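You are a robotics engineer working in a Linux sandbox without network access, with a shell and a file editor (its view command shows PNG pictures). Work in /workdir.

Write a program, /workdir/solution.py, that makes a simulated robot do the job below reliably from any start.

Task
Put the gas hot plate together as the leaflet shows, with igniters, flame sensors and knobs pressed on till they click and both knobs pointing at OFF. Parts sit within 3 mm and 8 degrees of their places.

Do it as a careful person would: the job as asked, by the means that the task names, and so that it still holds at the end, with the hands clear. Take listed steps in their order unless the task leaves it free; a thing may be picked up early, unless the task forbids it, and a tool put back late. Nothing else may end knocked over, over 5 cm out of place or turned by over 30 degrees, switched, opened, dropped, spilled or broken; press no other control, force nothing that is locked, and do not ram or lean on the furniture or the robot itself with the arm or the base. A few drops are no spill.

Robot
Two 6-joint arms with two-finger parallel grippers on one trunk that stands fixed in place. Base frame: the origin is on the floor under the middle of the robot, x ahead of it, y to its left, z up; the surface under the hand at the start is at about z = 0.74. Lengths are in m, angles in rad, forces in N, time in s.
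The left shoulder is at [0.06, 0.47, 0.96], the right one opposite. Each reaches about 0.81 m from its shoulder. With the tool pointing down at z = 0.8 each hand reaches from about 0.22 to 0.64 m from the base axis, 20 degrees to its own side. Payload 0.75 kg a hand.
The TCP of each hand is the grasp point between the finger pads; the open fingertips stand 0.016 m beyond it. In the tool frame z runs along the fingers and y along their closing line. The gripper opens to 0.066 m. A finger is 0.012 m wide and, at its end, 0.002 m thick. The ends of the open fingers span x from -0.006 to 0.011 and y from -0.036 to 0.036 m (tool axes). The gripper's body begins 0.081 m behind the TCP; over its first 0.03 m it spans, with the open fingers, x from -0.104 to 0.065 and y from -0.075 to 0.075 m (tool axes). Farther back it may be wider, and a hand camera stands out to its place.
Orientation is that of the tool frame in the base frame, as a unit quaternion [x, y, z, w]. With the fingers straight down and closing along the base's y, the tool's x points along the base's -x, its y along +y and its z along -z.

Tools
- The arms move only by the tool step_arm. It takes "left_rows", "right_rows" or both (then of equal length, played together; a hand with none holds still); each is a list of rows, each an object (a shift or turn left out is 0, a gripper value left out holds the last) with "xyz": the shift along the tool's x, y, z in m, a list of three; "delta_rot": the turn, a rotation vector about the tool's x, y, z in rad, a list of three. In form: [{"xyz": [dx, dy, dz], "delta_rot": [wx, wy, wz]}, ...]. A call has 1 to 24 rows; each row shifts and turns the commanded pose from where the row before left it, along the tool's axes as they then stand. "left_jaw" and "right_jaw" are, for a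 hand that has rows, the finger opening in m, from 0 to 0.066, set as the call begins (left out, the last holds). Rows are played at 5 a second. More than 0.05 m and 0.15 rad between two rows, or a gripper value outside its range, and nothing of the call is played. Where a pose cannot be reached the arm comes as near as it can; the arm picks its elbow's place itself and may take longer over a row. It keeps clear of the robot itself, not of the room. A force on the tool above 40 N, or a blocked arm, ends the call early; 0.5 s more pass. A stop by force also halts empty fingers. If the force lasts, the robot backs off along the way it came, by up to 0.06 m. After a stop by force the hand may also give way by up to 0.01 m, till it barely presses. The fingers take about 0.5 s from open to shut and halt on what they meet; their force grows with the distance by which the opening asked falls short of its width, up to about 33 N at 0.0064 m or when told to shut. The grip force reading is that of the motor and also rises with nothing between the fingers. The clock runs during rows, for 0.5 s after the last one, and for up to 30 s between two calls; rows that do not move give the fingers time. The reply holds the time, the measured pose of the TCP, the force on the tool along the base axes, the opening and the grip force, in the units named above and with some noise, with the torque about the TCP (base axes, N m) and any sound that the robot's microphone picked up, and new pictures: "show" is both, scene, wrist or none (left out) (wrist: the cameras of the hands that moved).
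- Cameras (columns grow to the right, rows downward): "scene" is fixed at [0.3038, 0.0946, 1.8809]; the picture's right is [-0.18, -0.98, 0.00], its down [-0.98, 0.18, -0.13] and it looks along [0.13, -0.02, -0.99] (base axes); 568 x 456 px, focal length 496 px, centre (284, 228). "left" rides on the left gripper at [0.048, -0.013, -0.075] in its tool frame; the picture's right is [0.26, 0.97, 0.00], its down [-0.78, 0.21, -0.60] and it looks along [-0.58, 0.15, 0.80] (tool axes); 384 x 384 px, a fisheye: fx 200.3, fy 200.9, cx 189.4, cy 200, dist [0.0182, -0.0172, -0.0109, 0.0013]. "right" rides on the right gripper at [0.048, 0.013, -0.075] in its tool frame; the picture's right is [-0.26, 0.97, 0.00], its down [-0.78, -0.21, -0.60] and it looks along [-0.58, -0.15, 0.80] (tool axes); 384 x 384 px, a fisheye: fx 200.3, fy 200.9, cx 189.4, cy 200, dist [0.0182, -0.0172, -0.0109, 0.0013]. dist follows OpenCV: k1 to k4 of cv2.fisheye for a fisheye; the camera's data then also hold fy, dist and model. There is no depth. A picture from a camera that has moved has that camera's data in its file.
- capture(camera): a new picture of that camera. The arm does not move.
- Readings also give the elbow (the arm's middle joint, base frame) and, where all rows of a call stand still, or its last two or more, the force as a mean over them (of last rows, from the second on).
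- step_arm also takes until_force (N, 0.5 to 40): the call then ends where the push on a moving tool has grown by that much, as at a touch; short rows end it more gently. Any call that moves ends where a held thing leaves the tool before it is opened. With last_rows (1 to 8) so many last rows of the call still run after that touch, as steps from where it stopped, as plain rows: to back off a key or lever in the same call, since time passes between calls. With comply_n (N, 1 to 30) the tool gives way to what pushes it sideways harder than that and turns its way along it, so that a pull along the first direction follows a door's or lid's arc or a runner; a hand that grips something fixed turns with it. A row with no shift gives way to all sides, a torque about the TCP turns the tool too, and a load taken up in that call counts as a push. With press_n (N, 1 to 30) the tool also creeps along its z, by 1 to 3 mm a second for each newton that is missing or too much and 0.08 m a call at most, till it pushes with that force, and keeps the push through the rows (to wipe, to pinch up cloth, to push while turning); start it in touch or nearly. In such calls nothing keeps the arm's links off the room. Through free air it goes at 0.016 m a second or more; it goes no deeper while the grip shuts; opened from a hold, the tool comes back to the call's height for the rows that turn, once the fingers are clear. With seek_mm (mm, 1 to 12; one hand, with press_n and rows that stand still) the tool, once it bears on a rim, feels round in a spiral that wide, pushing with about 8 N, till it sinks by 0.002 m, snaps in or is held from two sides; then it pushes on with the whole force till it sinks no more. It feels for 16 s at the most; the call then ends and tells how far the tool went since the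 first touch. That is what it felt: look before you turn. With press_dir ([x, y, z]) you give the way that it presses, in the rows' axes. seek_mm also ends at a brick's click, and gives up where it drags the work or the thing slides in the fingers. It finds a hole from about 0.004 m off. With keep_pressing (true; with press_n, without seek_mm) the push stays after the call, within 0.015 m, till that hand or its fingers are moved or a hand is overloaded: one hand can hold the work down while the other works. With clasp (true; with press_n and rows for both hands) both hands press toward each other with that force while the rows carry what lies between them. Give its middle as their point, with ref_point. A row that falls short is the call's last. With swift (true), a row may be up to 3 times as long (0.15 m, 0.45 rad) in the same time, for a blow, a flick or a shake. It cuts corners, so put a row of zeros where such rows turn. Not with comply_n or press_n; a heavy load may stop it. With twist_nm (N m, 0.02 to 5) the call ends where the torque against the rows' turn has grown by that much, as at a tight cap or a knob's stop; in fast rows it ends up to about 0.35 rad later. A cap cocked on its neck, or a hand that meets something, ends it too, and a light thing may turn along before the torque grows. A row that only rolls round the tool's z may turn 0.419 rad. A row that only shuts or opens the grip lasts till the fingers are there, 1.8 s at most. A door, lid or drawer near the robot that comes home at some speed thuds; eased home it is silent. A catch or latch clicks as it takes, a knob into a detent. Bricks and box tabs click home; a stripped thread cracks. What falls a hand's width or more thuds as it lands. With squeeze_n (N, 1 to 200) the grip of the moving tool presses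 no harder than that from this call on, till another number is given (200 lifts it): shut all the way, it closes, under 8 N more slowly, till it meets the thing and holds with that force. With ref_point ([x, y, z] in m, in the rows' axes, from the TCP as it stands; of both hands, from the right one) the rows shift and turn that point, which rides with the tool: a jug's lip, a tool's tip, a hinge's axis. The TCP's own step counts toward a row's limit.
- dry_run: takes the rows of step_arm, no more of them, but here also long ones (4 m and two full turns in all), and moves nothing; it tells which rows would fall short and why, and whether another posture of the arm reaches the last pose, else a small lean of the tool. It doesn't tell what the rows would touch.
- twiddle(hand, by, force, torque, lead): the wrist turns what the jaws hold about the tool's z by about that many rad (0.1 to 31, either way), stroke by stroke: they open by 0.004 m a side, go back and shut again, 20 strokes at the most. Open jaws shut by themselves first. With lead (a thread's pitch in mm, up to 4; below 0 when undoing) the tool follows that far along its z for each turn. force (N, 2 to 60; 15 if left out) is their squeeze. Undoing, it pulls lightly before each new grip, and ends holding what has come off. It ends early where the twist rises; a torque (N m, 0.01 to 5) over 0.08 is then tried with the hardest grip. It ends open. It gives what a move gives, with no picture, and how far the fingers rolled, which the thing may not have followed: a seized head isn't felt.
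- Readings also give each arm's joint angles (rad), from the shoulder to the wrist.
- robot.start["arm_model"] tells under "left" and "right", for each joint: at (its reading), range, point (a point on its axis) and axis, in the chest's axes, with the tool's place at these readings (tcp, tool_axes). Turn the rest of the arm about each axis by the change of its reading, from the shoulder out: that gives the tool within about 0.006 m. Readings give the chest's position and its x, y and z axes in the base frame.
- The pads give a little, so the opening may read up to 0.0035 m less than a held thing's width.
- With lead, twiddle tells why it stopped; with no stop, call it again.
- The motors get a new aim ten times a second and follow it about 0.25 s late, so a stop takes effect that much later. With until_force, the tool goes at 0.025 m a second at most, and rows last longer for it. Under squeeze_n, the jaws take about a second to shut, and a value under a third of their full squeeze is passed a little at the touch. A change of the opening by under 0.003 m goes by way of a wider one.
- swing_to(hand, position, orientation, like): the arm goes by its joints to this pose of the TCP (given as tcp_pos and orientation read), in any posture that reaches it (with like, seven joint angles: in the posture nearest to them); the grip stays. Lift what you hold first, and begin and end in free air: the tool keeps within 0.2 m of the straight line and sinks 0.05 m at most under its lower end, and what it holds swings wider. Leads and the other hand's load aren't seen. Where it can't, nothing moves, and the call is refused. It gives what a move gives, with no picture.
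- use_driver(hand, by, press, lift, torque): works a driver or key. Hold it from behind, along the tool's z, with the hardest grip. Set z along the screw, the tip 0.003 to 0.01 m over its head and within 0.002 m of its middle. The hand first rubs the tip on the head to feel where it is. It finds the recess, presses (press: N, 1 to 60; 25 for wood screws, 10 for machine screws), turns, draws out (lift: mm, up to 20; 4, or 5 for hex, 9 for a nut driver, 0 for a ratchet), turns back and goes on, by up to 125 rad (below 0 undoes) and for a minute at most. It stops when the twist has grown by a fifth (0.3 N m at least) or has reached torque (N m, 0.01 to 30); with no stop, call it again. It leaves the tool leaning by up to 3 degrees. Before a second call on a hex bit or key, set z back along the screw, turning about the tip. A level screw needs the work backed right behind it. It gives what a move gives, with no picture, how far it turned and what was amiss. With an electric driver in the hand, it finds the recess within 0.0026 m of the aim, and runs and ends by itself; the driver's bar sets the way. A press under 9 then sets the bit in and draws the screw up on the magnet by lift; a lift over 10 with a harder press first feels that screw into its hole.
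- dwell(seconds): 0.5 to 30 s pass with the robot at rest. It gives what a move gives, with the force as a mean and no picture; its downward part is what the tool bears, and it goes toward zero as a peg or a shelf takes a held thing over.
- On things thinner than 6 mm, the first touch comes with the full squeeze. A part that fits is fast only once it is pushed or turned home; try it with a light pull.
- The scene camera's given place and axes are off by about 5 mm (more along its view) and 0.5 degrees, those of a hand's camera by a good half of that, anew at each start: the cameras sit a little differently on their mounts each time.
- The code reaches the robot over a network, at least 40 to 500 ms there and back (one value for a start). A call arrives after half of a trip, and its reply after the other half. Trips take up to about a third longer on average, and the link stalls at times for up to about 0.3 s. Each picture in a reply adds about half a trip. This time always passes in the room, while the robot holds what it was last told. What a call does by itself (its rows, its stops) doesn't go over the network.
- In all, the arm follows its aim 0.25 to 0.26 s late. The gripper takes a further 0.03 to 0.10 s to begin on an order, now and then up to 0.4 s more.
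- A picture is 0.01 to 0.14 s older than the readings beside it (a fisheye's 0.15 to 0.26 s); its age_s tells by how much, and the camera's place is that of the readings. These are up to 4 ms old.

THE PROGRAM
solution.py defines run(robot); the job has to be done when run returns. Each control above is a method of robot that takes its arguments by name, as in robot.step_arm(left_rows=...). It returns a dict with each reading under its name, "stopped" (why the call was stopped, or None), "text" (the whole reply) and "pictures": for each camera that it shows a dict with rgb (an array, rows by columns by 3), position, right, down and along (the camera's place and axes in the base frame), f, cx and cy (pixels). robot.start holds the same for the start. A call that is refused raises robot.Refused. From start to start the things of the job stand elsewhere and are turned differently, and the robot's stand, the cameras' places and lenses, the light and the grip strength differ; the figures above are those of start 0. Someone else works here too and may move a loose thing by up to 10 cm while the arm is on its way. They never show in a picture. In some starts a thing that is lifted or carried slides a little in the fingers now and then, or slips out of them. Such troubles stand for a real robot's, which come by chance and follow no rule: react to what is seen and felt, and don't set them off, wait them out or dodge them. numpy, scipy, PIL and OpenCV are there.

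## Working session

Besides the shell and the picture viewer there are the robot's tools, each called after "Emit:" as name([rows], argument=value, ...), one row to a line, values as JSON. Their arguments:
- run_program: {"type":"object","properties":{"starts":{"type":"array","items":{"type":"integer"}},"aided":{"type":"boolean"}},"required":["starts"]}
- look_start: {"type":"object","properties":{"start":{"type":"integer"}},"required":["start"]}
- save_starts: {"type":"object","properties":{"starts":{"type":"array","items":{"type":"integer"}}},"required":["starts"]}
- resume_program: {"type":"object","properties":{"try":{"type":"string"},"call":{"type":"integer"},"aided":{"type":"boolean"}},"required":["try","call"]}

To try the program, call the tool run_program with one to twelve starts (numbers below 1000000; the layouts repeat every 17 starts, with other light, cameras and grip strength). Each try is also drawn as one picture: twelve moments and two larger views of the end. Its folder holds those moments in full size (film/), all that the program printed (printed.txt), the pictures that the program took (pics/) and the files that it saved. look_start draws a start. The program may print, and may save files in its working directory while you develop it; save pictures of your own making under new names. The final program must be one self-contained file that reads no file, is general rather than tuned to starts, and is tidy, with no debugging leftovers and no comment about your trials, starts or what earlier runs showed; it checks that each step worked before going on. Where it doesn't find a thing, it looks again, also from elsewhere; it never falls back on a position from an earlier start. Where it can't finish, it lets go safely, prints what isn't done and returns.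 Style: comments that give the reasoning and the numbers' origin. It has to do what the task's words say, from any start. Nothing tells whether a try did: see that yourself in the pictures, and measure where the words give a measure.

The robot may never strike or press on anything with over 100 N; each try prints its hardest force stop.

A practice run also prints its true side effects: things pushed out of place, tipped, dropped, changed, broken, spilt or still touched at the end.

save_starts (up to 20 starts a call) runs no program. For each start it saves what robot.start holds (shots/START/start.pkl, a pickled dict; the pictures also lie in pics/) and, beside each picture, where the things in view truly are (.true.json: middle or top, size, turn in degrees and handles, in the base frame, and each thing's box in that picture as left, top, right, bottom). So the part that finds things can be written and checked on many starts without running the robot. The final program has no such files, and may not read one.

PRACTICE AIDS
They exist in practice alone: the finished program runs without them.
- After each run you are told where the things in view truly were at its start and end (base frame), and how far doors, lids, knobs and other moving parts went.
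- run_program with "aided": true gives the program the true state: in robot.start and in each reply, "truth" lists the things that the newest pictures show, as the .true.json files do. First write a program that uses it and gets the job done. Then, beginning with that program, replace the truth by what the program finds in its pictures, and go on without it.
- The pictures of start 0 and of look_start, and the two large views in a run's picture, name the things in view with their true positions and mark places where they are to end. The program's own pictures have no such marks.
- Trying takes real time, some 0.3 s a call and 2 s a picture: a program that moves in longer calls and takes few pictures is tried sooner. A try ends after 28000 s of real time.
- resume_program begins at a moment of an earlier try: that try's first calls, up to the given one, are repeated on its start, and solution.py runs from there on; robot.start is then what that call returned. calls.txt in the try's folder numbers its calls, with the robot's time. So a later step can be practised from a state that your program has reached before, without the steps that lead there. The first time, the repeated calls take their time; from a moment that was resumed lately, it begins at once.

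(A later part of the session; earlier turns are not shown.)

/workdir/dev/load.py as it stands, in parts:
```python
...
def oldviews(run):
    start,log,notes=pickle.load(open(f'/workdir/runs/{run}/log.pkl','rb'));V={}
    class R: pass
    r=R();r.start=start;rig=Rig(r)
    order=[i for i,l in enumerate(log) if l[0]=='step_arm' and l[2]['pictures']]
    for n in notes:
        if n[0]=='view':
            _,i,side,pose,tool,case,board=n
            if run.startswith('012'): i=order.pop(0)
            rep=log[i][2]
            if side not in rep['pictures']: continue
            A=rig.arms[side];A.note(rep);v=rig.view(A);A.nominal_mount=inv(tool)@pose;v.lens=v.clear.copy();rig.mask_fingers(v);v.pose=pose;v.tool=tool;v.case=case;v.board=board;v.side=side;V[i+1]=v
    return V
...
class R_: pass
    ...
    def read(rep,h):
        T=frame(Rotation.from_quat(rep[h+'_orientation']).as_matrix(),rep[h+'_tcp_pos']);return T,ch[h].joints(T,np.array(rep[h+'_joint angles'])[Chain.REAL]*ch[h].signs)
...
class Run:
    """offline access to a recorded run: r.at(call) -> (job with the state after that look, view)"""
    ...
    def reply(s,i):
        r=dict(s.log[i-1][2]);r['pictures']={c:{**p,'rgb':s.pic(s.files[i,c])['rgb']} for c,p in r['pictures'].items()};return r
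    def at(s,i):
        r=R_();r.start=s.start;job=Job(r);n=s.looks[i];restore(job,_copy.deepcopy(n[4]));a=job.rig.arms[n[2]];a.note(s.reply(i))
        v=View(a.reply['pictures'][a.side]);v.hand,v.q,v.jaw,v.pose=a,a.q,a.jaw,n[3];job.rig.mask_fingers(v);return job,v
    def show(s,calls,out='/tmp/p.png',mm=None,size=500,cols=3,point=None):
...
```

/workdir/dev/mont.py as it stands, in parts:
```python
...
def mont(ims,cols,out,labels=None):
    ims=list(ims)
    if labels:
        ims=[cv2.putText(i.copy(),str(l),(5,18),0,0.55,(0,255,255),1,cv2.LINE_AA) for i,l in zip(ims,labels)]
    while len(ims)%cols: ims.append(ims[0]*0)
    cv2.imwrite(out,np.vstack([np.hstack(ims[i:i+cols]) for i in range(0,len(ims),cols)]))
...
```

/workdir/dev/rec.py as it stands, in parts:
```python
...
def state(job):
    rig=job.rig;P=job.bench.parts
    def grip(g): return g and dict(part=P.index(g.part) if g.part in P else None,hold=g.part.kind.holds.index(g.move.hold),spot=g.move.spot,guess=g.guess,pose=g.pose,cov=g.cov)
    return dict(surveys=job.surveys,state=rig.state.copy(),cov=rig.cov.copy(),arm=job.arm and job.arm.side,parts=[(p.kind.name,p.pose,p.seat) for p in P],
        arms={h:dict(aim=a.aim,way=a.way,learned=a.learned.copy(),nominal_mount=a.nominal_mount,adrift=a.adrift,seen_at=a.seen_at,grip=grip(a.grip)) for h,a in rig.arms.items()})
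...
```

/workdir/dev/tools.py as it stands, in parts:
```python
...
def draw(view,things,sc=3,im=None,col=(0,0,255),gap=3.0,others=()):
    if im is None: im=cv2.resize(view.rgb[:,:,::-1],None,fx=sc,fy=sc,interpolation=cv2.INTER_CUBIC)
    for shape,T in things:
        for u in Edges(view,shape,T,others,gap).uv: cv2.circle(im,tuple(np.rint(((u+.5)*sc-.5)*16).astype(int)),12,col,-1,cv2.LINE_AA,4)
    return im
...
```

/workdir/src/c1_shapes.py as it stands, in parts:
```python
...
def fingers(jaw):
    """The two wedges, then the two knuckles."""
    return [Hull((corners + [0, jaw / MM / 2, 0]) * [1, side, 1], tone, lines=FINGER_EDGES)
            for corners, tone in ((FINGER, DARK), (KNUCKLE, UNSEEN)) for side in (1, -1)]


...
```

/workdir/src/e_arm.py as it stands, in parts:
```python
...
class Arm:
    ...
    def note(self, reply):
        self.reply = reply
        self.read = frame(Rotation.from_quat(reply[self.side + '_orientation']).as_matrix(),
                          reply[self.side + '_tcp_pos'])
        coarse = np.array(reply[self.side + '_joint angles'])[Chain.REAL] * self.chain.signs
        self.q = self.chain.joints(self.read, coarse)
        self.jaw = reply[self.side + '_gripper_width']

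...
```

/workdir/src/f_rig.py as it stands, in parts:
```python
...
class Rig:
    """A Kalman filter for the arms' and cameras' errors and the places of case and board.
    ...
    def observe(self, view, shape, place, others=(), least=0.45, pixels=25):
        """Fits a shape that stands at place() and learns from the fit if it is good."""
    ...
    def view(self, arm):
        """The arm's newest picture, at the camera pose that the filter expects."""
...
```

Emit:
run_program(starts=[4,6,7,8,10,11,12,13,14,15,16])

```text
start 4: the program ran to its end; ended at 861 s after 324 calls; force stops 0; side effects: none; picture: runs/021_start4/film.png
truly, at the start (base frame, m): chrome drip ring middle [0.36, 0.29, 0.759], turned -90.0 degrees; large burner head middle [0.34, 0.17, 0.764], turned -90.0 degrees; large burner cap middle [0.34, -0.068, 0.759], turned -90.0 degrees; iron grate middle [0.586, 0.347, 0.779], turned -150.0 degrees; chrome drip ring middle [0.411, -0.258, 0.759], turned 179.0 degrees; small burner head middle [0.41, -0.367, 0.764], turned -4.0 degrees; small burner cap middle [0.286, 0.045, 0.759], turned -46.0 degrees; iron grate middle [0.61, -0.296, 0.779], turned 163.0 degrees; white igniter middle [0.355, 0.091, 0.766], turned 162.0 degrees; burner knob middle [0.397, 0.395, 0.763], turned 144.0 degrees; white igniter middle [0.38, 0.003, 0.766], turned 73.0 degrees; copper flame sensor middle [0.496, -0.404, 0.766], turned 29.0 degrees; burner knob middle [0.289, -0.383, 0.763], turned -105.0 degrees; hot plate case middle [0.505, 0.01, 0.791], turned -90.0 degrees; hot plate job board middle [0.45, 0.01, 0.748], turned -90.0 degrees
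truly, at the end (base frame, m): chrome drip ring middle [0.517, 0.106, 0.821], turned -69.0 degrees; large burner head middle [0.517, 0.105, 0.832], turned -74.0 degrees; large burner cap middle [0.516, 0.104, 0.845], turned -30.0 degrees; iron grate middle [0.517, 0.106, 0.841], turned 180.0 degrees; chrome drip ring middle [0.516, -0.086, 0.821], turned -154.0 degrees; small burner head middle [0.517, -0.085, 0.832], turned 86.0 degrees; small burner cap middle [0.517, -0.086, 0.845], turned -91.0 degrees; iron grate middle [0.518, -0.085, 0.841], turned -179.0 degrees; white igniter middle [0.483, 0.105, 0.833], turned 162.0 degrees; burner knob middle [0.434, 0.04, 0.828], turned -90.0 degrees; copper flame sensor middle [0.547, -0.085, 0.834], turned -17.0 degrees; burner knob middle [0.434, -0.02, 0.828], turned -89.0 degrees
The hot plate is put together.

start 6: the program ran to its end; ended at 912 s after 390 calls; force stops 0; side effects: none; picture: runs/021_start6/film.png
truly, at the start (base frame, m): chrome drip ring middle [0.41, 0.34, 0.759], turned -90.0 degrees; large burner head middle [0.323, 0.227, 0.758], turned 172.0 degrees; large burner cap middle [0.39, -0.018, 0.759], turned -90.0 degrees; iron grate middle [0.61, 0.362, 0.779], turned 75.0 degrees; chrome drip ring middle [0.41, -0.22, 0.759], turned -90.0 degrees; small burner head middle [0.39, -0.1, 0.764], turned -90.0 degrees; small burner cap middle [0.416, 0.223, 0.759], turned -115.0 degrees; iron grate middle [0.58, -0.226, 0.779], turned -90.0 degrees; white igniter middle [0.343, 0.073, 0.766], turned 46.0 degrees; burner knob middle [0.388, 0.456, 0.763], turned 167.0 degrees; white igniter middle [0.405, 0.056, 0.766], turned -41.0 degrees; copper flame sensor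 middle [0.537, -0.331, 0.766], turned -62.0 degrees; burner knob middle [0.323, -0.361, 0.759], turned 172.0 degrees; hot plate job board middle [0.5, 0.06, 0.748], turned -90.0 degrees; hot plate case middle [0.555, 0.06, 0.791], turned -90.0 degrees
truly, at the end (base frame, m): chrome drip ring middle [0.566, 0.155, 0.821], turned -61.0 degrees; large burner head middle [0.566, 0.155, 0.832], turned -36.0 degrees; large burner cap middle [0.567, 0.155, 0.845], turned -73.0 degrees; iron grate middle [0.567, 0.155, 0.841], turned -1.0 degrees; chrome drip ring middle [0.566, -0.036, 0.821], turned -151.0 degrees; small burner head middle [0.567, -0.035, 0.832], turned -45.0 degrees; small burner cap middle [0.568, -0.035, 0.845], turned 170.0 degrees; iron grate middle [0.567, -0.036, 0.841], turned -90.0 degrees; white igniter middle [0.533, 0.155, 0.833], turned 76.0 degrees; burner knob middle [0.484, 0.09, 0.828], turned -91.0 degrees; white igniter middle [0.537, -0.035, 0.833], turned -68.0 degrees; burner knob middle [0.484, 0.03, 0.828], turned -90.0 degrees
large head: the case is not where it was
The hot plate is put together.

start 7: the program ran to its end; ended at 958 s after 381 calls; force stops 0; side effects: none; picture: runs/021_start7/film.png
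truly, at the start (base frame, m): chrome drip ring middle [0.36, 0.29, 0.759], turned -90.0 degrees; large burner head middle [0.34, 0.17, 0.764], turned -90.0 degrees; large burner cap middle [0.351, -0.05, 0.759], turned 168.0 degrees; iron grate middle [0.597, 0.359, 0.779], turned 115.0 degrees; chrome drip ring middle [0.345, -0.271, 0.759], turned -107.0 degrees; small burner head middle [0.368, -0.145, 0.764], turned 37.0 degrees; small burner cap middle [0.276, 0.094, 0.755], turned 106.0 degrees; iron grate middle [0.601, -0.279, 0.779], turned 84.0 degrees; white igniter middle [0.269, -0.002, 0.754], turned 121.0 degrees; copper flame sensor middle [0.433, 0.397, 0.766], turned -25.0 degrees; burner knob middle [0.382, 0.39, 0.763], turned 116.0 degrees; white igniter middle [0.27, -0.054, 0.745], turned 91.0 degrees; copper flame sensor middle [0.453, -0.311, 0.766], turned -76.0 degrees; burner knob middle [0.404, -0.41, 0.763], turned -70.0 degrees; hot plate case middle [0.505, 0.01, 0.791], turned -90.0 degrees; hot plate job board middle [0.45, 0.01, 0.748], turned -90.0 degrees
truly, at the end (base frame, m): chrome drip ring middle [0.517, 0.105, 0.821], turned -123.0 degrees; large burner head middle [0.517, 0.105, 0.832], turned -104.0 degrees; large burner cap middle [0.517, 0.104, 0.845], turned 166.0 degrees; iron grate middle [0.517, 0.105, 0.841], turned 90.0 degrees; chrome drip ring middle [0.517, -0.085, 0.821], turned -136.0 degrees; small burner head middle [0.517, -0.085, 0.832], turned 70.0 degrees; small burner cap middle [0.516, -0.084, 0.845], turned -113.0 degrees; iron grate middle [0.517, -0.086, 0.841], turned 90.0 degrees; white igniter middle [0.483, 0.105, 0.833], turned -105.0 degrees; burner knob middle [0.434, 0.04, 0.828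], turned -90.0 degrees; white igniter middle [0.487, -0.085, 0.833], turned 32.0 degrees; copper flame sensor middle [0.547, -0.085, 0.834], turned -24.0 degrees; burner knob middle [0.434, -0.02, 0.828], turned -89.0 degrees
igniter: no hold reaches it
igniter: no hold reaches it
The hot plate is put together.

start 8: the program ran to its end; ended at 632 s after 140 calls; force stops 0; side effects: none; picture: runs/021_start8/film.png
truly, at the start (base frame, m): chrome drip ring middle [0.36, 0.34, 0.759], turned -90.0 degrees; large burner head middle [0.308, 0.204, 0.764], turned -40.0 degrees; large burner cap middle [0.34, -0.018, 0.759], turned -90.0 degrees; iron grate middle [0.546, 0.38, 0.779], turned 93.0 degrees; chrome drip ring middle [0.36, -0.22, 0.759], turned -90.0 degrees; small burner head middle [0.34, -0.1, 0.764], turned -90.0 degrees; small burner cap middle [0.276, 0.069, 0.755], turned 151.0 degrees; iron grate middle [0.53, -0.226, 0.779], turned -90.0 degrees; white igniter middle [0.27, 0.144, 0.745], turned 86.0 degrees; copper flame sensor middle [0.434, 0.441, 0.766], turned 58.0 degrees; burner knob middle [0.312, 0.449, 0.763], turned -89.0 degrees; white igniter middle [0.272, 0.005, 0.754], turned 111.0 degrees; copper flame sensor middle [0.5, -0.352, 0.766], turned 37.0 degrees; burner knob middle [0.405, -0.34, 0.763], turned 48.0 degrees; hot plate case middle [0.505, 0.06, 0.791], turned -90.0 degrees; hot plate job board middle [0.45, 0.06, 0.748], turned -90.0 degrees
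truly, at the end (base frame, m): chrome drip ring middle [0.36, 0.34, 0.759], turned -90.0 degrees; large burner head middle [0.308, 0.204, 0.764], turned -40.0 degrees; large burner cap middle [0.34, -0.018, 0.759], turned -90.0 degrees; iron grate middle [0.546, 0.38, 0.779], turned 93.0 degrees; chrome drip ring middle [0.36, -0.22, 0.759], turned -90.0 degrees; small burner head middle [0.34, -0.1, 0.764], turned -90.0 degrees; small burner cap middle [0.276, 0.069, 0.755], turned 151.0 degrees; iron grate middle [0.53, -0.226, 0.779], turned -90.0 degrees; white igniter middle [0.432, 0.063, 0.828], turned -141.0 degrees; copper flame sensor middle [0.434, 0.441, 0.766], turned 58.0 degrees; burner knob middle [0.312, 0.449, 0.763], turned -89.0 degrees; white igniter middle [0.483, 0.155, 0.833], turned 82.0 degrees; copper flame sensor middle [0.5, -0.352, 0.766], turned 37.0 degrees; burner knob middle [0.405, -0.34, 0.763], turned 48.0 degrees
igniter: it is not where it was
igniter: no hold reaches it
igniter: no hold reaches it
igniter: it is not where it was
igniter: no hold reaches it
igniter: no hold reaches it
igniter: no hold reaches it
igniter: no hold reaches it
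igniter: no hold reaches it
igniter: it is not where it was
igniter: no hold reaches it
igniter: no hold reaches it
Not on: igniter, flame sensor, flame sensor, drip ring, drip ring, large head, small head, large cap, small cap, grate, grate, knob, knob

start 10: the program ran to its end; ended at 854 s after 387 calls; force stops 0; side effects: none; picture: runs/021_start10/film.png
truly, at the start (base frame, m): chrome drip ring middle [0.436, 0.299, 0.759], turned -98.0 degrees; large burner head middle [0.39, 0.17, 0.764], turned -90.0 degrees; large burner cap middle [0.409, -0.023, 0.759], turned -174.0 degrees; iron grate middle [0.645, 0.368, 0.779], turned 134.0 degrees; chrome drip ring middle [0.41, -0.27, 0.759], turned -90.0 degrees; small burner head middle [0.499, -0.449, 0.752], turned -6.0 degrees; small burner cap middle [0.351, 0.071, 0.759], turned 176.0 degrees; iron grate middle [0.649, -0.344, 0.779], turned 47.0 degrees; white igniter middle [0.318, -0.053, 0.745], turned -90.0 degrees; copper flame sensor middle [0.467, 0.426, 0.766], turned 135.0 degrees; burner knob middle [0.365, 0.42, 0.763], turned 27.0 degrees; white igniter middle [0.339, -0.109, 0.766], turned -72.0 degrees; copper flame sensor middle [0.445, -0.352, 0.766], turned 77.0 degrees; burner knob middle [0.326, -0.414, 0.759], turned 30.0 degrees; hot plate job board middle [0.5, 0.01, 0.748], turned -90.0 degrees; hot plate case middle [0.555, 0.01, 0.791], turned -90.0 degrees
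truly, at the end (base frame, m): chrome drip ring middle [0.566, 0.105, 0.821], turned -160.0 degrees; large burner head middle [0.566, 0.105, 0.832], turned -119.0 degrees; large burner cap middle [0.566, 0.105, 0.845], turned 172.0 degrees; iron grate middle [0.568, 0.106, 0.841], turned 90.0 degrees; chrome drip ring middle [0.567, -0.086, 0.821], turned -15.0 degrees; small burner head middle [0.566, -0.085, 0.832], turned 67.0 degrees; small burner cap middle [0.566, -0.086, 0.845], turned 161.0 degrees; iron grate middle [0.567, -0.086, 0.841], turned 90.0 degrees; white igniter middle [0.533, 0.105, 0.833], turned 99.0 degrees; burner knob middle [0.484, 0.04, 0.828], turned -90.0 degrees; white igniter middle [0.537, -0.085, 0.833], turned -72.0 degrees; burner knob middle [0.326, -0.414, 0.759], turned 28.0 degrees
knob: the way was blocked
knob: the way was blocked
knob: the way was blocked
knob: the way was blocked
knob: the way was blocked
knob: the way was blocked
knob: the way was blocked
knob: the way was blocked
knob: the way was blocked
knob: the way was blocked
knob: the way was blocked
knob: the way was blocked
knob: the way was blocked
knob: the way was blocked
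knob: the way was blocked
knob: the way was blocked
knob: the way was blocked
knob: the way was blocked
knob: the way was blocked
knob: the way was blocked
knob: the way was blocked
knob: the way was blocked
knob: the way was blocked
knob: the way was blocked
Not on: knob

start 11: the program did not end by itself; ended at 51 s after 16 calls; force stops 0; side effects: none; picture: runs/021_start11/film.png
truly, at the start (base frame, m): chrome drip ring middle [0.36, 0.24, 0.759], turned -90.0 degrees; large burner head middle [0.293, 0.116, 0.764], turned -54.0 degrees; large burner cap middle [0.29, -0.196, 0.759], turned -104.0 degrees; iron grate middle [0.586, 0.298, 0.779], turned 162.0 degrees; chrome drip ring middle [0.36, -0.32, 0.759], turned -90.0 degrees; small burner head middle [0.368, -0.186, 0.764], turned -170.0 degrees; small burner cap middle [0.34, 0.038, 0.759], turned -90.0 degrees; iron grate middle [0.56, -0.382, 0.779], turned -64.0 degrees; white igniter middle [0.384, 0.065, 0.766], turned 56.0 degrees; copper flame sensor middle [0.462, 0.364, 0.766], turned -96.0 degrees; burner knob middle [0.35, 0.355, 0.763], turned -115.0 degrees; white igniter middle [0.354, -0.04, 0.766], turned 96.0 degrees; copper flame sensor middle [0.416, -0.405, 0.766], turned -100.0 degrees; burner knob middle [0.329, -0.457, 0.763], turned -110.0 degrees; hot plate case middle [0.505, -0.04, 0.791], turned -90.0 degrees; hot plate job board middle [0.45, -0.04, 0.748], turned -90.0 degrees
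truly, at the end (base frame, m): chrome drip ring middle [0.36, 0.24, 0.759], turned -90.0 degrees; large burner head middle [0.293, 0.116, 0.764], turned -54.0 degrees; large burner cap middle [0.29, -0.196, 0.759], turned -104.0 degrees; iron grate middle [0.586, 0.298, 0.779], turned 162.0 degrees; chrome drip ring middle [0.36, -0.32, 0.759], turned -90.0 degrees; small burner head middle [0.368, -0.186, 0.764], turned -170.0 degrees; small burner cap middle [0.34, 0.038, 0.759], turned -90.0 degrees; iron grate middle [0.56, -0.382, 0.779], turned -64.0 degrees; copper flame sensor middle [0.462, 0.364, 0.766], turned -96.0 degrees; burner knob middle [0.35, 0.355, 0.763], turned -115.0 degrees; copper flame sensor middle [0.416, -0.405, 0.766], turned -100.0 degrees; burner knob middle [0.329, -0.457, 0.763], turned -110.0 degrees; hot plate case middle [0.505, -0.04, 0.791], turned -90.0 degrees; hot plate job board middle [0.45, -0.04, 0.748], turned -90.0 degrees; hot plate leaflet middle [0.805, -0.004, 0.873], turned -89.0 degrees

start 12: the program ran to its end; ended at 1955 s after 946 calls; force stops 21, the hardest at 52 N; side effects: none; picture: runs/021_start12/film.png
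truly, at the start (base frame, m): chrome drip ring middle [0.33, 0.344, 0.759], turned 75.0 degrees; large burner head middle [0.293, 0.209, 0.764], turned 153.0 degrees; large burner cap middle [0.306, 0.003, 0.759], turned -179.0 degrees; iron grate middle [0.554, 0.339, 0.779], turned -91.0 degrees; chrome drip ring middle [0.36, -0.22, 0.759], turned -90.0 degrees; small burner head middle [0.34, -0.1, 0.764], turned -90.0 degrees; small burner cap middle [0.34, 0.138, 0.759], turned -90.0 degrees; iron grate middle [0.55, -0.232, 0.779], turned -171.0 degrees; white igniter middle [0.38, 0.123, 0.766], turned -89.0 degrees; copper flame sensor middle [0.454, 0.37, 0.766], turned 34.0 degrees; burner knob middle [0.303, 0.475, 0.763], turned -33.0 degrees; white igniter middle [0.369, 0.032, 0.766], turned -120.0 degrees; copper flame sensor middle [0.401, -0.36, 0.766], turned 41.0 degrees; burner knob middle [0.357, -0.36, 0.763], turned -151.0 degrees; hot plate case middle [0.505, 0.06, 0.791], turned -90.0 degrees; hot plate job board middle [0.45, 0.06, 0.748], turned -90.0 degrees
truly, at the end (base frame, m): chrome drip ring middle [0.506, 0.155, 0.821], turned -11.0 degrees; large burner cap middle [0.506, 0.157, 0.845], turned -167.0 degrees; iron grate middle [0.508, 0.155, 0.841], turned -178.0 degrees; chrome drip ring middle [0.515, -0.034, 0.821], turned -10.0 degrees; small burner cap middle [0.513, -0.034, 0.845], turned -88.0 degrees; iron grate middle [0.514, -0.033, 0.841], turned -177.0 degrees; burner knob middle [0.309, 0.473, 0.763], turned -43.0 degrees; burner knob middle [0.357, -0.36, 0.763], turned -151.0 degrees
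igniter: it did not click
igniter: it did not click
igniter: it did not click
igniter: it did not click
igniter: it did not click
igniter: it did not click
igniter: the case is not where it was
igniter: it did not click
igniter: it did not click
flame sensor: the fingers met something
drip ring: the fingers met something
drip ring: the fingers met something
drip ring: the fingers met something
drip ring: the fingers met something
drip ring: the fingers met something
drip ring: the fingers met something
drip ring: the fingers missed it
drip ring: it does not sit right
drip ring: the fingers met something
drip ring: the fingers met something
drip ring: the fingers met something
drip ring: the fingers met something
drip ring: the fingers met something
drip ring: the fingers met something
drip ring: the fingers met something
drip ring: the fingers met something
drip ring: the fingers met something
drip ring: the fingers met something
drip ring: the fingers met something
drip ring: the fingers met something
grate: the case is not where it was
knob: the fingers met something
knob: the fingers met something
knob: the fingers met something
knob: the fingers met something
knob: the fingers met something
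knob: the fingers met something
knob: the fingers missed it
knob: the fingers met something
knob: the fingers met something
knob: the fingers met something
knob: the fingers missed it
knob: the fingers met something
knob: the fingers met something
knob: the fingers met something
knob: the fingers met something
knob: the fingers met something
knob: the fingers met something
knob: the fingers met something
knob: it is not where it was
knob: the fingers met something
knob: the fingers met something
knob: it is not where it was
Not on: knob, knob

start 13: the program ran to its end; ended at 824 s after 346 calls; force stops 0; side effects: none; picture: runs/021_start13/film.png
truly, at the start (base frame, m): chrome drip ring middle [0.46, 0.29, 0.759], turned -90.0 degrees; large burner head middle [0.394, 0.16, 0.764], turned 5.0 degrees; large burner cap middle [0.44, -0.068, 0.759], turned -90.0 degrees; iron grate middle [0.651, 0.332, 0.779], turned 8.0 degrees; chrome drip ring middle [0.46, -0.27, 0.759], turned -90.0 degrees; small burner head middle [0.401, -0.133, 0.764], turned 94.0 degrees; small burner cap middle [0.44, 0.088, 0.759], turned -90.0 degrees; iron grate middle [0.68, -0.345, 0.779], turned 5.0 degrees; white igniter middle [0.397, 0.106, 0.766], turned 81.0 degrees; copper flame sensor middle [0.469, 0.406, 0.766], turned -31.0 degrees; burner knob middle [0.375, 0.396, 0.759], turned -75.0 degrees; white igniter middle [0.39, 0.0, 0.766], turned -46.0 degrees; copper flame sensor middle [0.453, -0.406, 0.766], turned -9.0 degrees; burner knob middle [0.409, -0.386, 0.763], turned -29.0 degrees; hot plate job board middle [0.55, 0.01, 0.748], turned -90.0 degrees; hot plate case middle [0.605, 0.01, 0.791], turned -90.0 degrees
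truly, at the end (base frame, m): chrome drip ring middle [0.618, 0.106, 0.821], turned -31.0 degrees; large burner head middle [0.617, 0.105, 0.832], turned -38.0 degrees; large burner cap middle [0.617, 0.106, 0.845], turned -76.0 degrees; iron grate middle [0.618, 0.106, 0.841], turned 0.0 degrees; chrome drip ring middle [0.618, -0.086, 0.821], turned -167.0 degrees; small burner head middle [0.616, -0.085, 0.832], turned 135.0 degrees; small burner cap middle [0.616, -0.085, 0.845], turned -120.0 degrees; iron grate middle [0.617, -0.086, 0.841], turned 0.0 degrees; white igniter middle [0.583, 0.105, 0.833], turned 142.0 degrees; burner knob middle [0.534, 0.04, 0.828], turned -89.0 degrees; white igniter middle [0.587, -0.085, 0.833], turned -61.0 degrees; burner knob middle [0.534, -0.02, 0.828], turned -89.0 degrees
The hot plate is put together.

start 14: the program ran to its end; ended at 1002 s after 357 calls; force stops 0; side effects: none; picture: runs/021_start14/film.png
truly, at the start (base frame, m): chrome drip ring middle [0.36, 0.29, 0.759], turned -90.0 degrees; large burner head middle [0.358, 0.106, 0.764], turned 5.0 degrees; large burner cap middle [0.34, -0.068, 0.759], turned -90.0 degrees; iron grate middle [0.585, 0.372, 0.779], turned -80.0 degrees; chrome drip ring middle [0.36, -0.27, 0.759], turned -90.0 degrees; small burner head middle [0.321, -0.138, 0.764], turned 47.0 degrees; small burner cap middle [0.314, 0.033, 0.759], turned -162.0 degrees; iron grate middle [0.582, -0.319, 0.779], turned -163.0 degrees; white igniter middle [0.363, 0.025, 0.766], turned -48.0 degrees; copper flame sensor middle [0.449, 0.341, 0.766], turned -73.0 degrees; burner knob middle [0.276, 0.421, 0.76], turned 38.0 degrees; white igniter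 middle [0.275, -0.083, 0.754], turned -8.0 degrees; copper flame sensor middle [0.417, -0.4, 0.766], turned -63.0 degrees; burner knob middle [0.283, -0.421, 0.759], turned 106.0 degrees; hot plate case middle [0.505, 0.01, 0.791], turned -90.0 degrees; hot plate job board middle [0.45, 0.01, 0.748], turned -90.0 degrees
truly, at the end (base frame, m): chrome drip ring middle [0.517, 0.105, 0.821], turned -124.0 degrees; large burner head middle [0.516, 0.105, 0.832], turned -25.0 degrees; large burner cap middle [0.517, 0.105, 0.845], turned -75.0 degrees; iron grate middle [0.518, 0.106, 0.841], turned -90.0 degrees; chrome drip ring middle [0.517, -0.085, 0.821], turned -136.0 degrees; small burner cap middle [0.517, -0.085, 0.845], turned 169.0 degrees; iron grate middle [0.516, -0.085, 0.841], turned -90.0 degrees; white igniter middle [0.483, 0.105, 0.833], turned -63.0 degrees; burner knob middle [0.434, 0.04, 0.828], turned -91.0 degrees; copper flame sensor middle [0.547, -0.085, 0.834], turned -4.0 degrees; burner knob middle [0.434, -0.02, 0.828], turned -90.0 degrees
knob: the fingers missed it
knob: no hold reaches it
The hot plate is put together.

start 15: the program ran to its end; ended at 973 s after 327 calls; force stops 0; side effects: none; picture: runs/021_start15/film.png
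truly, at the start (base frame, m): chrome drip ring middle [0.326, 0.293, 0.759], turned 175.0 degrees; large burner head middle [0.34, 0.17, 0.764], turned -90.0 degrees; large burner cap middle [0.33, -0.028, 0.759], turned -48.0 degrees; iron grate middle [0.549, 0.347, 0.779], turned -95.0 degrees; chrome drip ring middle [0.335, -0.294, 0.759], turned -34.0 degrees; small burner head middle [0.34, -0.15, 0.764], turned -90.0 degrees; small burner cap middle [0.306, 0.094, 0.759], turned -2.0 degrees; iron grate middle [0.603, -0.307, 0.779], turned -26.0 degrees; white igniter middle [0.296, 0.042, 0.766], turned 57.0 degrees; copper flame sensor middle [0.42, 0.393, 0.766], turned -7.0 degrees; burner knob middle [0.305, 0.419, 0.763], turned 89.0 degrees; white igniter middle [0.289, -0.094, 0.766], turned -172.0 degrees; copper flame sensor middle [0.361, -0.423, 0.754], turned 47.0 degrees; burner knob middle [0.276, -0.433, 0.751], turned -125.0 degrees; hot plate case middle [0.505, 0.01, 0.791], turned -90.0 degrees; hot plate job board middle [0.45, 0.01, 0.748], turned -90.0 degrees
truly, at the end (base frame, m): chrome drip ring middle [0.517, 0.104, 0.821], turned -171.0 degrees; large burner head middle [0.517, 0.105, 0.832], turned -92.0 degrees; large burner cap middle [0.517, 0.106, 0.845], turned -18.0 degrees; iron grate middle [0.517, 0.106, 0.841], turned -90.0 degrees; chrome drip ring middle [0.516, -0.086, 0.821], turned -59.0 degrees; small burner cap middle [0.516, -0.086, 0.845], turned -33.0 degrees; iron grate middle [0.516, -0.086, 0.841], turned 0.0 degrees; white igniter middle [0.483, 0.105, 0.833], turned 89.0 degrees; burner knob middle [0.434, 0.04, 0.828], turned -91.0 degrees; burner knob middle [0.434, -0.02, 0.828], turned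 -90.0 degrees
The hot plate is put together.

start 16: the program ran to its end; ended at 823 s after 378 calls; force stops 0; side effects: none; picture: runs/021_start16/film.png
truly, at the start (base frame, m): chrome drip ring middle [0.41, 0.24, 0.759], turned -90.0 degrees; large burner head middle [0.326, 0.056, 0.76], turned 156.0 degrees; large burner cap middle [0.39, -0.118, 0.759], turned -90.0 degrees; iron grate middle [0.603, 0.325, 0.779], turned -94.0 degrees; chrome drip ring middle [0.41, -0.32, 0.759], turned -90.0 degrees; small burner head middle [0.39, -0.2, 0.764], turned -90.0 degrees; small burner cap middle [0.323, -0.199, 0.753], turned -25.0 degrees; iron grate middle [0.58, -0.326, 0.779], turned -90.0 degrees; white igniter middle [0.313, -0.025, 0.754], turned -171.0 degrees; copper flame sensor middle [0.428, 0.375, 0.766], turned -84.0 degrees; burner knob middle [0.353, 0.38, 0.763], turned 139.0 degrees; white igniter middle [0.339, -0.139, 0.766], turned -115.0 degrees; burner knob middle [0.343, -0.437, 0.763], turned 83.0 degrees; hot plate case middle [0.555, -0.04, 0.791], turned -90.0 degrees; hot plate job board middle [0.5, -0.04, 0.748], turned -90.0 degrees
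truly, at the end (base frame, m): chrome drip ring middle [0.565, 0.056, 0.821], turned -154.0 degrees; large burner head middle [0.567, 0.056, 0.832], turned -64.0 degrees; large burner cap middle [0.566, 0.056, 0.845], turned -76.0 degrees; iron grate middle [0.567, 0.056, 0.841], turned -90.0 degrees; chrome drip ring middle [0.566, -0.135, 0.821], turned -33.0 degrees; small burner head middle [0.567, -0.135, 0.832], turned -31.0 degrees; small burner cap middle [0.566, -0.136, 0.845], turned -154.0 degrees; iron grate middle [0.566, -0.135, 0.841], turned -90.0 degrees; white igniter middle [0.533, 0.055, 0.833], turned -127.0 degrees; burner knob middle [0.484, -0.01, 0.828], turned -89.0 degrees; white igniter middle [0.537, -0.135, 0.833], turned -160.0 degrees; copper flame sensor middle [0.597, -0.135, 0.834], turned 12.0 degrees; burner knob middle [0.484, -0.07, 0.828], turned -91.0 degrees
drip ring: the fingers missed it
drip ring: it is not where it was
The hot plate is put together.
```

```bash
cd /workdir; echo "## 11"; ls runs/021_start11; tail -5 runs/021_start11/printed.txt; tail -3 runs/021_start11/trace.txt | cut -c1-300; tail -3 runs/021_start11/calls.txt | cut -c1-200; echo "## 10"; sed -n '/mount knob -30/,$p' runs/021_start10/trace.txt | head -14 | cut -c1-220; echo "## 8"; sed -n '/mount igniter -95/,$p' runs/021_start8/trace.txt | grep -vE "travel|ease|look@[0-9]+ [-0-9. ]+$" | sed 's/found.*gniter/found gniter/' | cut -c1-170 | head -24
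```

```text
## 11
calls.txt
film
film.png
log.pkl
pics
printed.txt
solution.py
trace.txt
16   look@14 - 0.73 
16   look@15 - 0.84 
16   look@16 0.88 0.73 
14 43.8 s step_arm
15 47.5 s step_arm
16 50.4 s step_arm
## 10
285 === mount knob -30 cpu 114 clock 689.6
285 route knob right tilt 25 4.0  q [-0.1  0.3  2.6  1.4  0.5  2.6]
288   travel left True [-1.1 -0.4 -3.7]
290   ! right hand out of reach, approached as far as the arm can: row 7 (row 7: joint 6 at its end (1 is at the shoul
290   travel right False [ 3.7  0.7 36. ]
290   MISHAP the way was blocked
291 route knob right tilt 25 4.0  q [-0.1  0.3  2.6  1.4  0.5  2.6]
294   ! right hand out of reach, approached as far as the arm can: row 7 (row 7: joint 6 at its end (1 is at the shoul
294   travel right False [ 2.8  0.4 36.2]
294   MISHAP the way was blocked
295 route knob right tilt 25 4.0  q [-0.1  0.3  2.6  1.4  0.5  2.6]
298   ! right hand out of reach, approached as far as the arm can: row 7 (row 7: joint 6 at its end (1 is at the shoul
298   travel right False [ 2.1 -0.3 36.3]
298   MISHAP the way was blocked
## 8
61 === mount igniter -95 cpu 75 clock 186.0
61 route igniter None None inf  
61   MISHAP no hold reaches it
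62 CIRCLE [ 0.5 -0.   0.8] 3
65 found gniter[  52 -124   67]90
65 route igniter None None inf  
65   MISHAP no hold reaches it
66 CIRCLE [ 0.5 -0.1  0.8] 3
69 found l head[-111 -160   11]0 e head[-142  144   13]6 p ring[ -89 -281   10]2 p ring[-89 282   8]1 grate[  80 -286   27]1 grate[ 96 320  28]0 ll cap[-174    9    3]37 
69 SURVEY
69 OVERLOOK
84 found gniter[ -35 -173   66]90
84 route igniter right tilt 45 2.3  q [0.6 0.5 1.9 1.4 0.6 0.7]
85   spot igniter q0.43 m-6 lean 90 [ 16.5 -16.5   0.6   0.1  -0.6 -95.7]
85   MISHAP it is not where it was
86 CIRCLE [ 0.4 -0.1  0.8] 3
90 found gniter[  98 -100   67]90
90 route igniter None None inf  
90   MISHAP no hold reaches it
91 CIRCLE [ 0.6 -0.   0.8] 3
94 found gniter[  98 -106   67]90
94 route igniter None None inf  
94   MISHAP no hold reaches it
95 CIRCLE [ 0.6 -0.   0.8] 3
```

```bash
cd /workdir; echo "## 12"; head -75 runs/021_start12/trace.txt | cut -c1-200
```

```text
## 12
2 === mount igniter 95 cpu 0 clock 
2 SURVEY
2 OVERLOOK
4   travel left True [0.2 1.5 0.1]
5   travel left True [-1.   1.2 -0.6]
6   travel left True [ 0.4 -1.2  0.2]
7   travel left True [ 1.6 -1.5  0.1]
8   travel left True [ 0.5  2.  -0.1]
9   travel left True [-1.4  0.7 -0.5]
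9   look@4 0.82 - 
9   look@5 0.78 0.66 
9   look@6 0.68 0.55 
9   look@7 - 0.62 
9   look@8 - 0.86 
9   look@9 0.78 0.72 
10   travel left True [ 1.2  0.8 -1.4]
11   travel right True [-2.1 -1.  -1.4]
12   travel right True [-0.6  0.7 -2. ]
13   travel right True [ 0.3 -0.9 -0.3]
14   travel right True [-0.9  0.9 -0.1]
15   travel right True [ 1.1 -0.  -0.7]
16   travel right True [ 0.5 -0.6  0.6]
16   look@11 0.88 0.63 
16   look@12 0.85 0.58 
16   look@13 0.90 0.62 
16   look@14 0.79 0.75 
16   look@15 - 0.85 
16   look@16 0.82 0.80 
16 found e head[-158  149   12]0 l head[-110 -161   10]0 p ring[ -89 -281    4]0 p ring[-119  286    7]1 grate[ 100 -291   28]0 grate[105 280  28]0 ge cap[-145  -57    7]0 ll cap[-110   79    6]0 knob
16 route igniter left tilt 20 0.2  q [-0.9  0.6  1.7  0.4  0.6 -1.3]
17   travel right True [ 0.3 -0.3 -0.1]
18   travel left True [-0.2 -0.7  0.5]
18   look@18 0.56 - 
18   spot igniter q0.68 m8 lean 0 [ 1.6  1.7  0.5 -0.5  0.2  0. ]
23   ease 5 True [ 0.1 -0.7 -0. ]
23   look@23 - - 
24   ease 1 True [-0.2  0.2  1.5]
26   look@26 - - grip [-0.5 -1.5 -0.  -0.1  8.2  0.2] n1 q0.74 w6.1
27   travel left True [-0.5  0.1 -0.1]
27   look@27 0.78 - grip [ 0.4 -1.8 -1.7 -0.7  6.2  0.5] n2 q0.87 w6.1 miss [-4.8  1.4 27.7  0.7 -2.5  0. ]
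30   ease 3 True [ 0.1 -0.1  0.3]
30   look@30 0.76 - grip [ 0.9 -2.  -2.7 -1.   5.   0.6] n3 q0.73 w6.1 miss [-0.2 -0.4 13.  -0.  -1.4 -0. ]
32   land True [-0.1 -2.6  9.1]
33   ! the left tool went since the first touch: [-0.0006, -0.0075, -0.0067] stopped in row 2 (left hand): it sank and bears again, or is held from two sides; the commanded pose is now th
33   seek 10 [ -0.1 -10.4   2.3]
34   ! the left tool went since the first touch: [-0.012, -0.0037, 0.0]
34   seek 18 [ -7.8 -18.2   2.7]
34   MISHAP it did not click
38   travel left True [ 3.4 -0.8  2.9]
38   look@38 0.76 - grip [ 1.3 -2.  -3.4 -1.1  4.5  0.6] n4 q0.76 w5.8 miss [ 2.9 -0.6 32.7 -0.4 -1.2  0. ]
43   ease 5 True [ 0.2  0.5 -0.6]
43   look@43 0.75 - grip [ 1.4 -1.9 -3.5 -0.7  4.9  0.4] n5 q0.76 w5.8 miss [-0.1  0.7 11.4  0.4  1.   0. ]
45   land True [ 0.6  0.3 10.8]
46   ! the left tool went since the first touch: [-0.0039, 0.0001, -0.0032]
46   seek 10 [-2.9  0.5  7.6]
46   MISHAP it did not click
50   travel left True [ 0.7 -0.5  1.2]
50   look@50 0.77 - grip [ 0.8 -1.5 -2.5  0.6  6.3 -0.2] n6 q0.53 w5.8 miss [ 1.2 -0.7 29.4 -1.6  1.3  0. ]
54   ease 4 True [ 0.1 -0.7  0.2]
54   look@54 0.75 - grip [ 0.  -1.  -0.9  1.4  5.7 -0.6] n7 q0.36 w5.8 miss [ 1.9 -1.1 10.8 -1.  -0.4  0. ]
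58   ease 4 True [-0.1  0.1  0.2]
58   look@58 0.75 - grip [ 0.9 -1.2 -2.6  2.3  1.7 -0.8] n8 q0.52 w5.8 miss [-0.8 -0.  13.4 -1.3 -3.3  0. ]
60   land True [-1.6 -0.5  6.2]
61   ! the left tool went since the first touch: [-0.0002, 0.0009, -0.0019] stopped in row 2 (left hand): it sank and bears again, or is held from two sides; the commanded pose is now th
61   seek 10 [-1.2  0.   4.2]
61   MISHAP it did not click
65   travel left True [-0.5  1.  -0.7]
65   look@65 0.90 - grip [-0.8 -0.7  1.   3.2  3.9 -1.4] n9 q0.36 w5.8 miss [-33.2 -28.7  16.9   0.7   2.4   0. ]
67   ease 2 True [ 0.5 -0.2 -0.4]
67   look@67 0.92 - grip [-0.6 -0.7  2.3  3.6 -1.9 -1.2] n10 q0.42 w5.7 miss [-36.1 -31.5   0.4  -4.4  -3.6  -0. ]
70   ease 3 True [ 0.3  0.3 -0.9]
70   look@70 0.91 - grip [-0.6 -0.7  3.   1.3 -4.4 -0.3] n11 q0.55 w5.7 miss [-36.2 -30.1   2.4   0.4  -3.5   0. ]
73   ease 3 True [ 0.4  0.3 -0.3]
73   look@73 0.92 - grip [-0.9 -0.4  3.8  1.3 -3.8 -0.3] n12 q0.54 w5.7 miss [-36.  -29.8   2.6   0.6   0.2  -0. ]
75   land True [-0.7  1.3 -3.1]
```

```bash
cd /workdir; cat > /tmp/a.py <<'E'
exec(open('/workdir/dev/load.py').read())
r=Run('021_start12');r.show([18,23,26,30,38,43],mm=35,size=500)
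for i in (9,16,30):
    job,v=r.at(i);print(np.round(job.rig.state[:26]*1e3,1))
print([ (i+1,l[2]['left_gripper_width'],l[2]['left_grip_force']) for i,l in enumerate(r.log) if 23<i<27])
E
python3 /tmp/a.py; grep -h " n1 " runs/021_start12/trace.txt | cut -c1-100 | tail -n +2 | head -20
```

```text
[-21.2 -12.5   0.8  64.8 -12.3  30.4  -4.5  -0.4   7.9   9.   -2.9  -3.3  -0.7  -0.8   6.1  -0.9   2.2   2.8  13.6   6.7  -1.5  -1.7  -0.5  -1.7   1.4  -3. ]
[-20.5 -12.5   1.4  64.5 -12.7  30.4  -3.9  -1.8   7.6   8.4  -3.7  -3.2  -0.7  -0.8   6.1  -0.8   2.1   2.8  13.9   8.1  -1.5  -1.6  -0.6  -1.7   1.   -3.2]
[-21.5  -5.5  10.   63.5 -26.6  28.6  -4.5  -1.4  11.8  10.6  -2.7  -3.   -0.6  -0.9   5.9  -2.8   1.    3.7  10.6   1.9  -2.2   0.4  -1.8   3.2  -3.1   3. ]
[(25, 0.0061, 28.2), (26, 0.0061, 28.3), (27, 0.0061, 28.2)]
89   look@89 0.94 - grip [ 0.  -1.   1.6 -0.8  2.8 -0.1] n1 q0.59 w7.3 miss [-42.7 -24.7  15.    2.5
158   look@158 - - grip [-3.1 -1.2  3.8 -1.5 -0.4  0. ] n1 q0.57 w8.5 miss [-35.4 -30.9  16.5   1.  
168   look@168 0.85 - grip [-1.5 -1.8 -0.4 -0.7  0.7 -0.1] n1 q0.82 w8.5 miss [-0.9  0.1 14.   0.9  
213   look@213 0.87 - grip [-1.1 -1.1  3.9 -0.9  1.  -0.1] n1 q0.62 w8.3 miss [-28.7 -28.3  13.9   1
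236   look@236 0.93 - grip [-0.8 -0.2 -0.8 -0.8  1.2  0.4] n1 q0.72 w8.5
267   look@267 - 0.79 grip [ 1.2 -0.8  1.8  2.4 -0.8 -1.7] n1 q0.65 w5.8
268   look@268 0.68 - grip [ 0.9 -1.2  0.2  0.6  7.2 -1.1] n1 q0.72 w5.7 miss [-5.5  5.2 21.5  6.6  
296   look@296 - 0.92 grip [-0.8 -0.2 -1.2  0.4  0.2 -0.4] n1 q0.76 w8.5
384   look@384 - - grip [-4.6 -0.   2.9 -0.   5.1 -1.1] n1 q0.68 w1.9
390   look@390 0.76 0.80 grip [-3.3 -0.   5.9 -0.1  2.6 -0.8] n1 q0.73 w1.9 miss [-2.1  0.6 34.3 -0.
545   look@545 - - grip [-3.2  0.1 10.6  0.1 -0.6  2.7] n1 q0.53 w2.1 miss [ 6.1 10.1 12.7  1.7  1.1
566   look@566 0.90 0.91 grip [3.8 0.  4.  0.1 0.  2.4] n1 q0.62 w2.5
594   look@594 0.72 0.89 grip [-0.5 -0.1  0.   0.5 -0.3 -1.3] n1 q0.36 w52.4
618   look@618 0.72 0.91 grip [-1.4 -0.2 -0.4  0.5 -0.5 -1.1] n1 q0.63 w40.6
640   look@640 0.99 0.65 grip [ 0.  -0.2  0.4  0.6 -1.5 -2.2] n1 q0.42 w54.4
666   look@666 0.93 0.94 grip [-0.1 -0.1 -0.3 -0.   0.3  0.2] n1 q0.45 w42.9
688   look@688 - - grip [  1.8  -0.    1.1   0.5 -10.2   0.9] n1 q0.50 w5.6
690   look@690 - - grip [  2.3  -0.1   2.1   1.  -20.8   0.6] n1 q0.58 w5.6 miss [-6.9 -6.8 25.5 -7.
701   look@701 0.65 - grip [  2.3  -0.2   2.    1.  -25.2   0.6] n1 q0.59 w5.6 miss [-3.2 -2.2 14.2 
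722   look@722 0.71 0.90 grip [ 0.1  0.   0.  -0.1 -1.   0.4] n1 q0.61 w5.6
```

View /tmp/p.png

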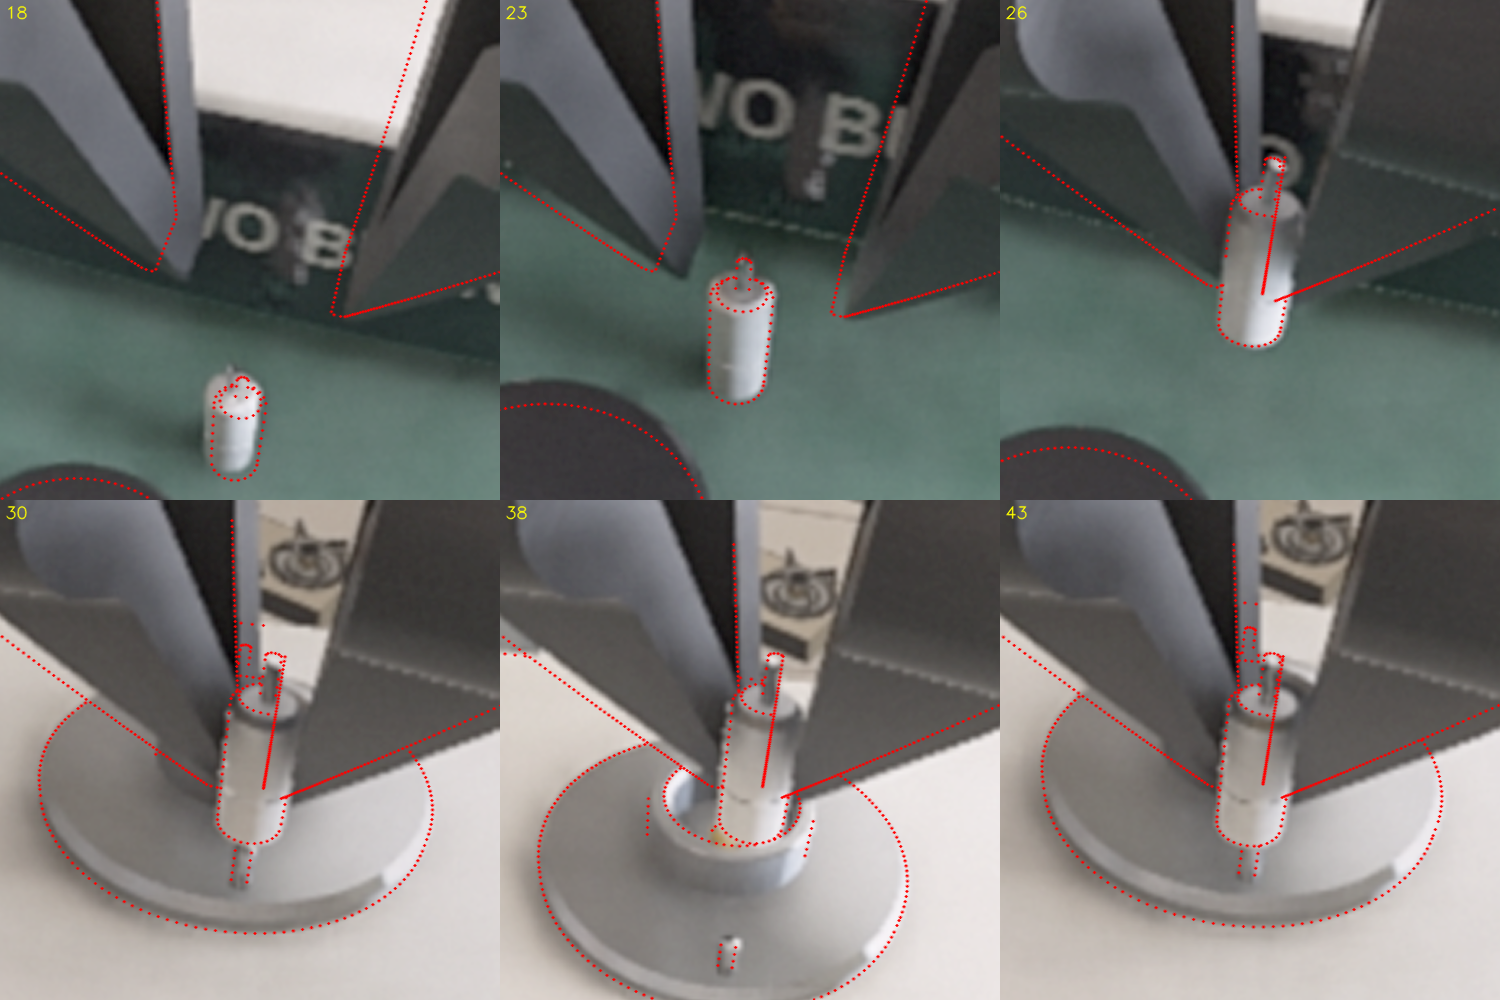

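```bash
cd /workdir; cat > dev/fing.py <<'E'
exec(open('/workdir/dev/load.py').read())
def means(run):
    r=Run(run);out=[]
    for side in ('left','right'):
        calls=[c for c in sorted(r.looks)[:12] if r.looks[c][2]==side]
        rr=R_();rr.start=r.start;rig=Rig(rr);a=rig.arms[side];a.note(r.reply(calls[-1]));v=rig.view(a)
        v.stack=[r.reply(c)['pictures'][side]['rgb'] for c in calls];v.rgb=np.mean(v.stack,0);out.append((rig,a,v,r))
    return out
E
cat > /tmp/a.py <<'E'
exec(open('/workdir/dev/fing.py').read())
ims=[]
for d in sorted(glob.glob('/workdir/runs/02[01]_*')+glob.glob('/workdir/runs/019_*')):
    run=os.path.basename(d);t=run
    try: M=means(run)
    except Exception as e: print(run,'x');continue
    for rig,a,v,r in M:
        f=rig.observe(v,fingers(v.jaw)[:2],lambda:a.pose)
        t+='  |'+(' none' if f is None else ' q%.2f '%f.quality+str(np.round(a.errors[12:18]*1e3,1)))
        if run in('021_start12','021_start13'):
            v.rgb=v.rgb.astype(np.uint8);ims.append(np.ascontiguousarray(draw(v,[(fingers(v.jaw)[:2],a.pose)],2)[::-1,::-1][:450]))
    print(t)
mont(ims,2,'/tmp/p.png',range(4))
E
python3 /tmp/a.py
```

```text
019_start0  | q0.98 [ 3.  -3.6 -7.   1.2 -0.4 -1.4]  | q0.99 [ 0.1 -5.   3.6  0.2  1.1  1.3]
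019_start1  | q0.98 [ 1.7 -0.5 -1.2 -1.8 -3.7  2.5]  | q0.99 [ 0.1 -2.1  0.8 -1.6  2.4  5.2]
019_start3  | q0.98 [ 1.2 -3.  -3.9 -0.9  2.7  1.7]  | q0.99 [-0.  -2.7 -0.5 -1.9  4.   3.4]
019_start5  | q0.98 [ 0.3 -1.4 -3.3 -4.  -0.8  1.7]  | q0.98 [ 4.8  0.1 -6.1  0.5 -2.6  1.5]
019_start7  | q0.99 [ 2.6  0.5 -1.4 -2.3  1.4  3. ]  | q0.99 [ 2.9 -1.2 -0.6  2.5 -0.6  0.8]
019_start9  | q0.99 [ 3.3 -0.1 -0.2  4.1  2.1 -5.2]  | q0.99 [ 1.2  0.3 -2.1 -2.5 -1.   1.4]
020_start21  | q0.98 [ 1.8  0.  -4.6 -1.7 -0.1 -0.7]  | q0.98 [-2.5 -4.6  0.9  2.1  3.5 -1.8]
020_start28  | q0.99 [ 3.9 -2.4 -5.7 -2.  -2.3  1.9]  | q0.99 [ 1.6  3.6 -3.6 -1.7 -1.4  3.5]
020_start29  | q0.98 [-1.2  2.6 -2.6 -4.   0.2  5.9]  | q0.98 [-0.9 -1.3  0.5 -1.2  0.5  2.7]
020_start31  | q0.97 [ 2.9 -1.9 -2.7  0.3 -1.4 -1.5]  | q0.99 [ 3.1 -1.1 -4.8  1.7  1.8  0.6]
020_start32  | q0.98 [-0.4 -3.4 -2.7 -0.1  0.4 -2. ]  | q0.99 [-1.2  0.9 -1.7  0.1 -1.2 -1.8]
021_start10  | q0.99 [ 2.8  0.6 -1.3 -0.  -1.2 -1.3]  | q0.98 [-1.2 -1.6 -2.5  3.  -0.4  1.3]
021_start11 x
021_start12  | q0.72 [-0.6 -1.   6.5 -0.8 -0.9  1.1]  | q0.90 [ 2.8  1.2 -3.9 -1.4  0.8  3.4]
021_start13  | q0.98 [ 2.9 -0.1 -5.2 -1.3  0.8  0.7]  | q0.98 [-1.5 -2.3 -3.6  0.  -2.7  1.3]
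021_start14  | q0.98 [-2.2  0.7  2.8 -2.6 -3.   0.1]  | q0.98 [ 0.1 -1.5  0.7  0.5  2.3 -0.9]
021_start15  | q0.98 [ 5.9  0.1 -7.2 -1.3  1.5 -0.2]  | q0.98 [ 1.5  1.2  0.5 -0.7 -0.8  2.6]
021_start16  | q0.99 [ 1.4 -0.4  2.   0.3 -0.4 -1.3]  | q0.99 [-1.7  1.3 -0.8  1.8 -3.5  0.7]
021_start4  | q0.99 [-1.7  0.6  1.9 -0.4  1.2 -3. ]  | q0.99 [-0.6  1.3 -1.6  1.9  1.9 -3.5]
021_start6  | q0.98 [ 2.5  0.4  0.5  0.5  2.3 -1.8]  | q0.99 [-1.6  1.6 -1.2 -1.4 -0.1  3.1]
021_start7  | q0.99 [ 2.6  0.5 -1.4 -2.3  1.3  3.1]  | q0.99 [ 2.9 -1.2 -0.6  2.6 -0.6  0.8]
021_start8  | q0.96 [ 0.8  2.4  3.5 -0.8 -2.5 -3.2]  | q0.97 [-2.3  0.2  1.9  1.  -1.4 -1. ]
```

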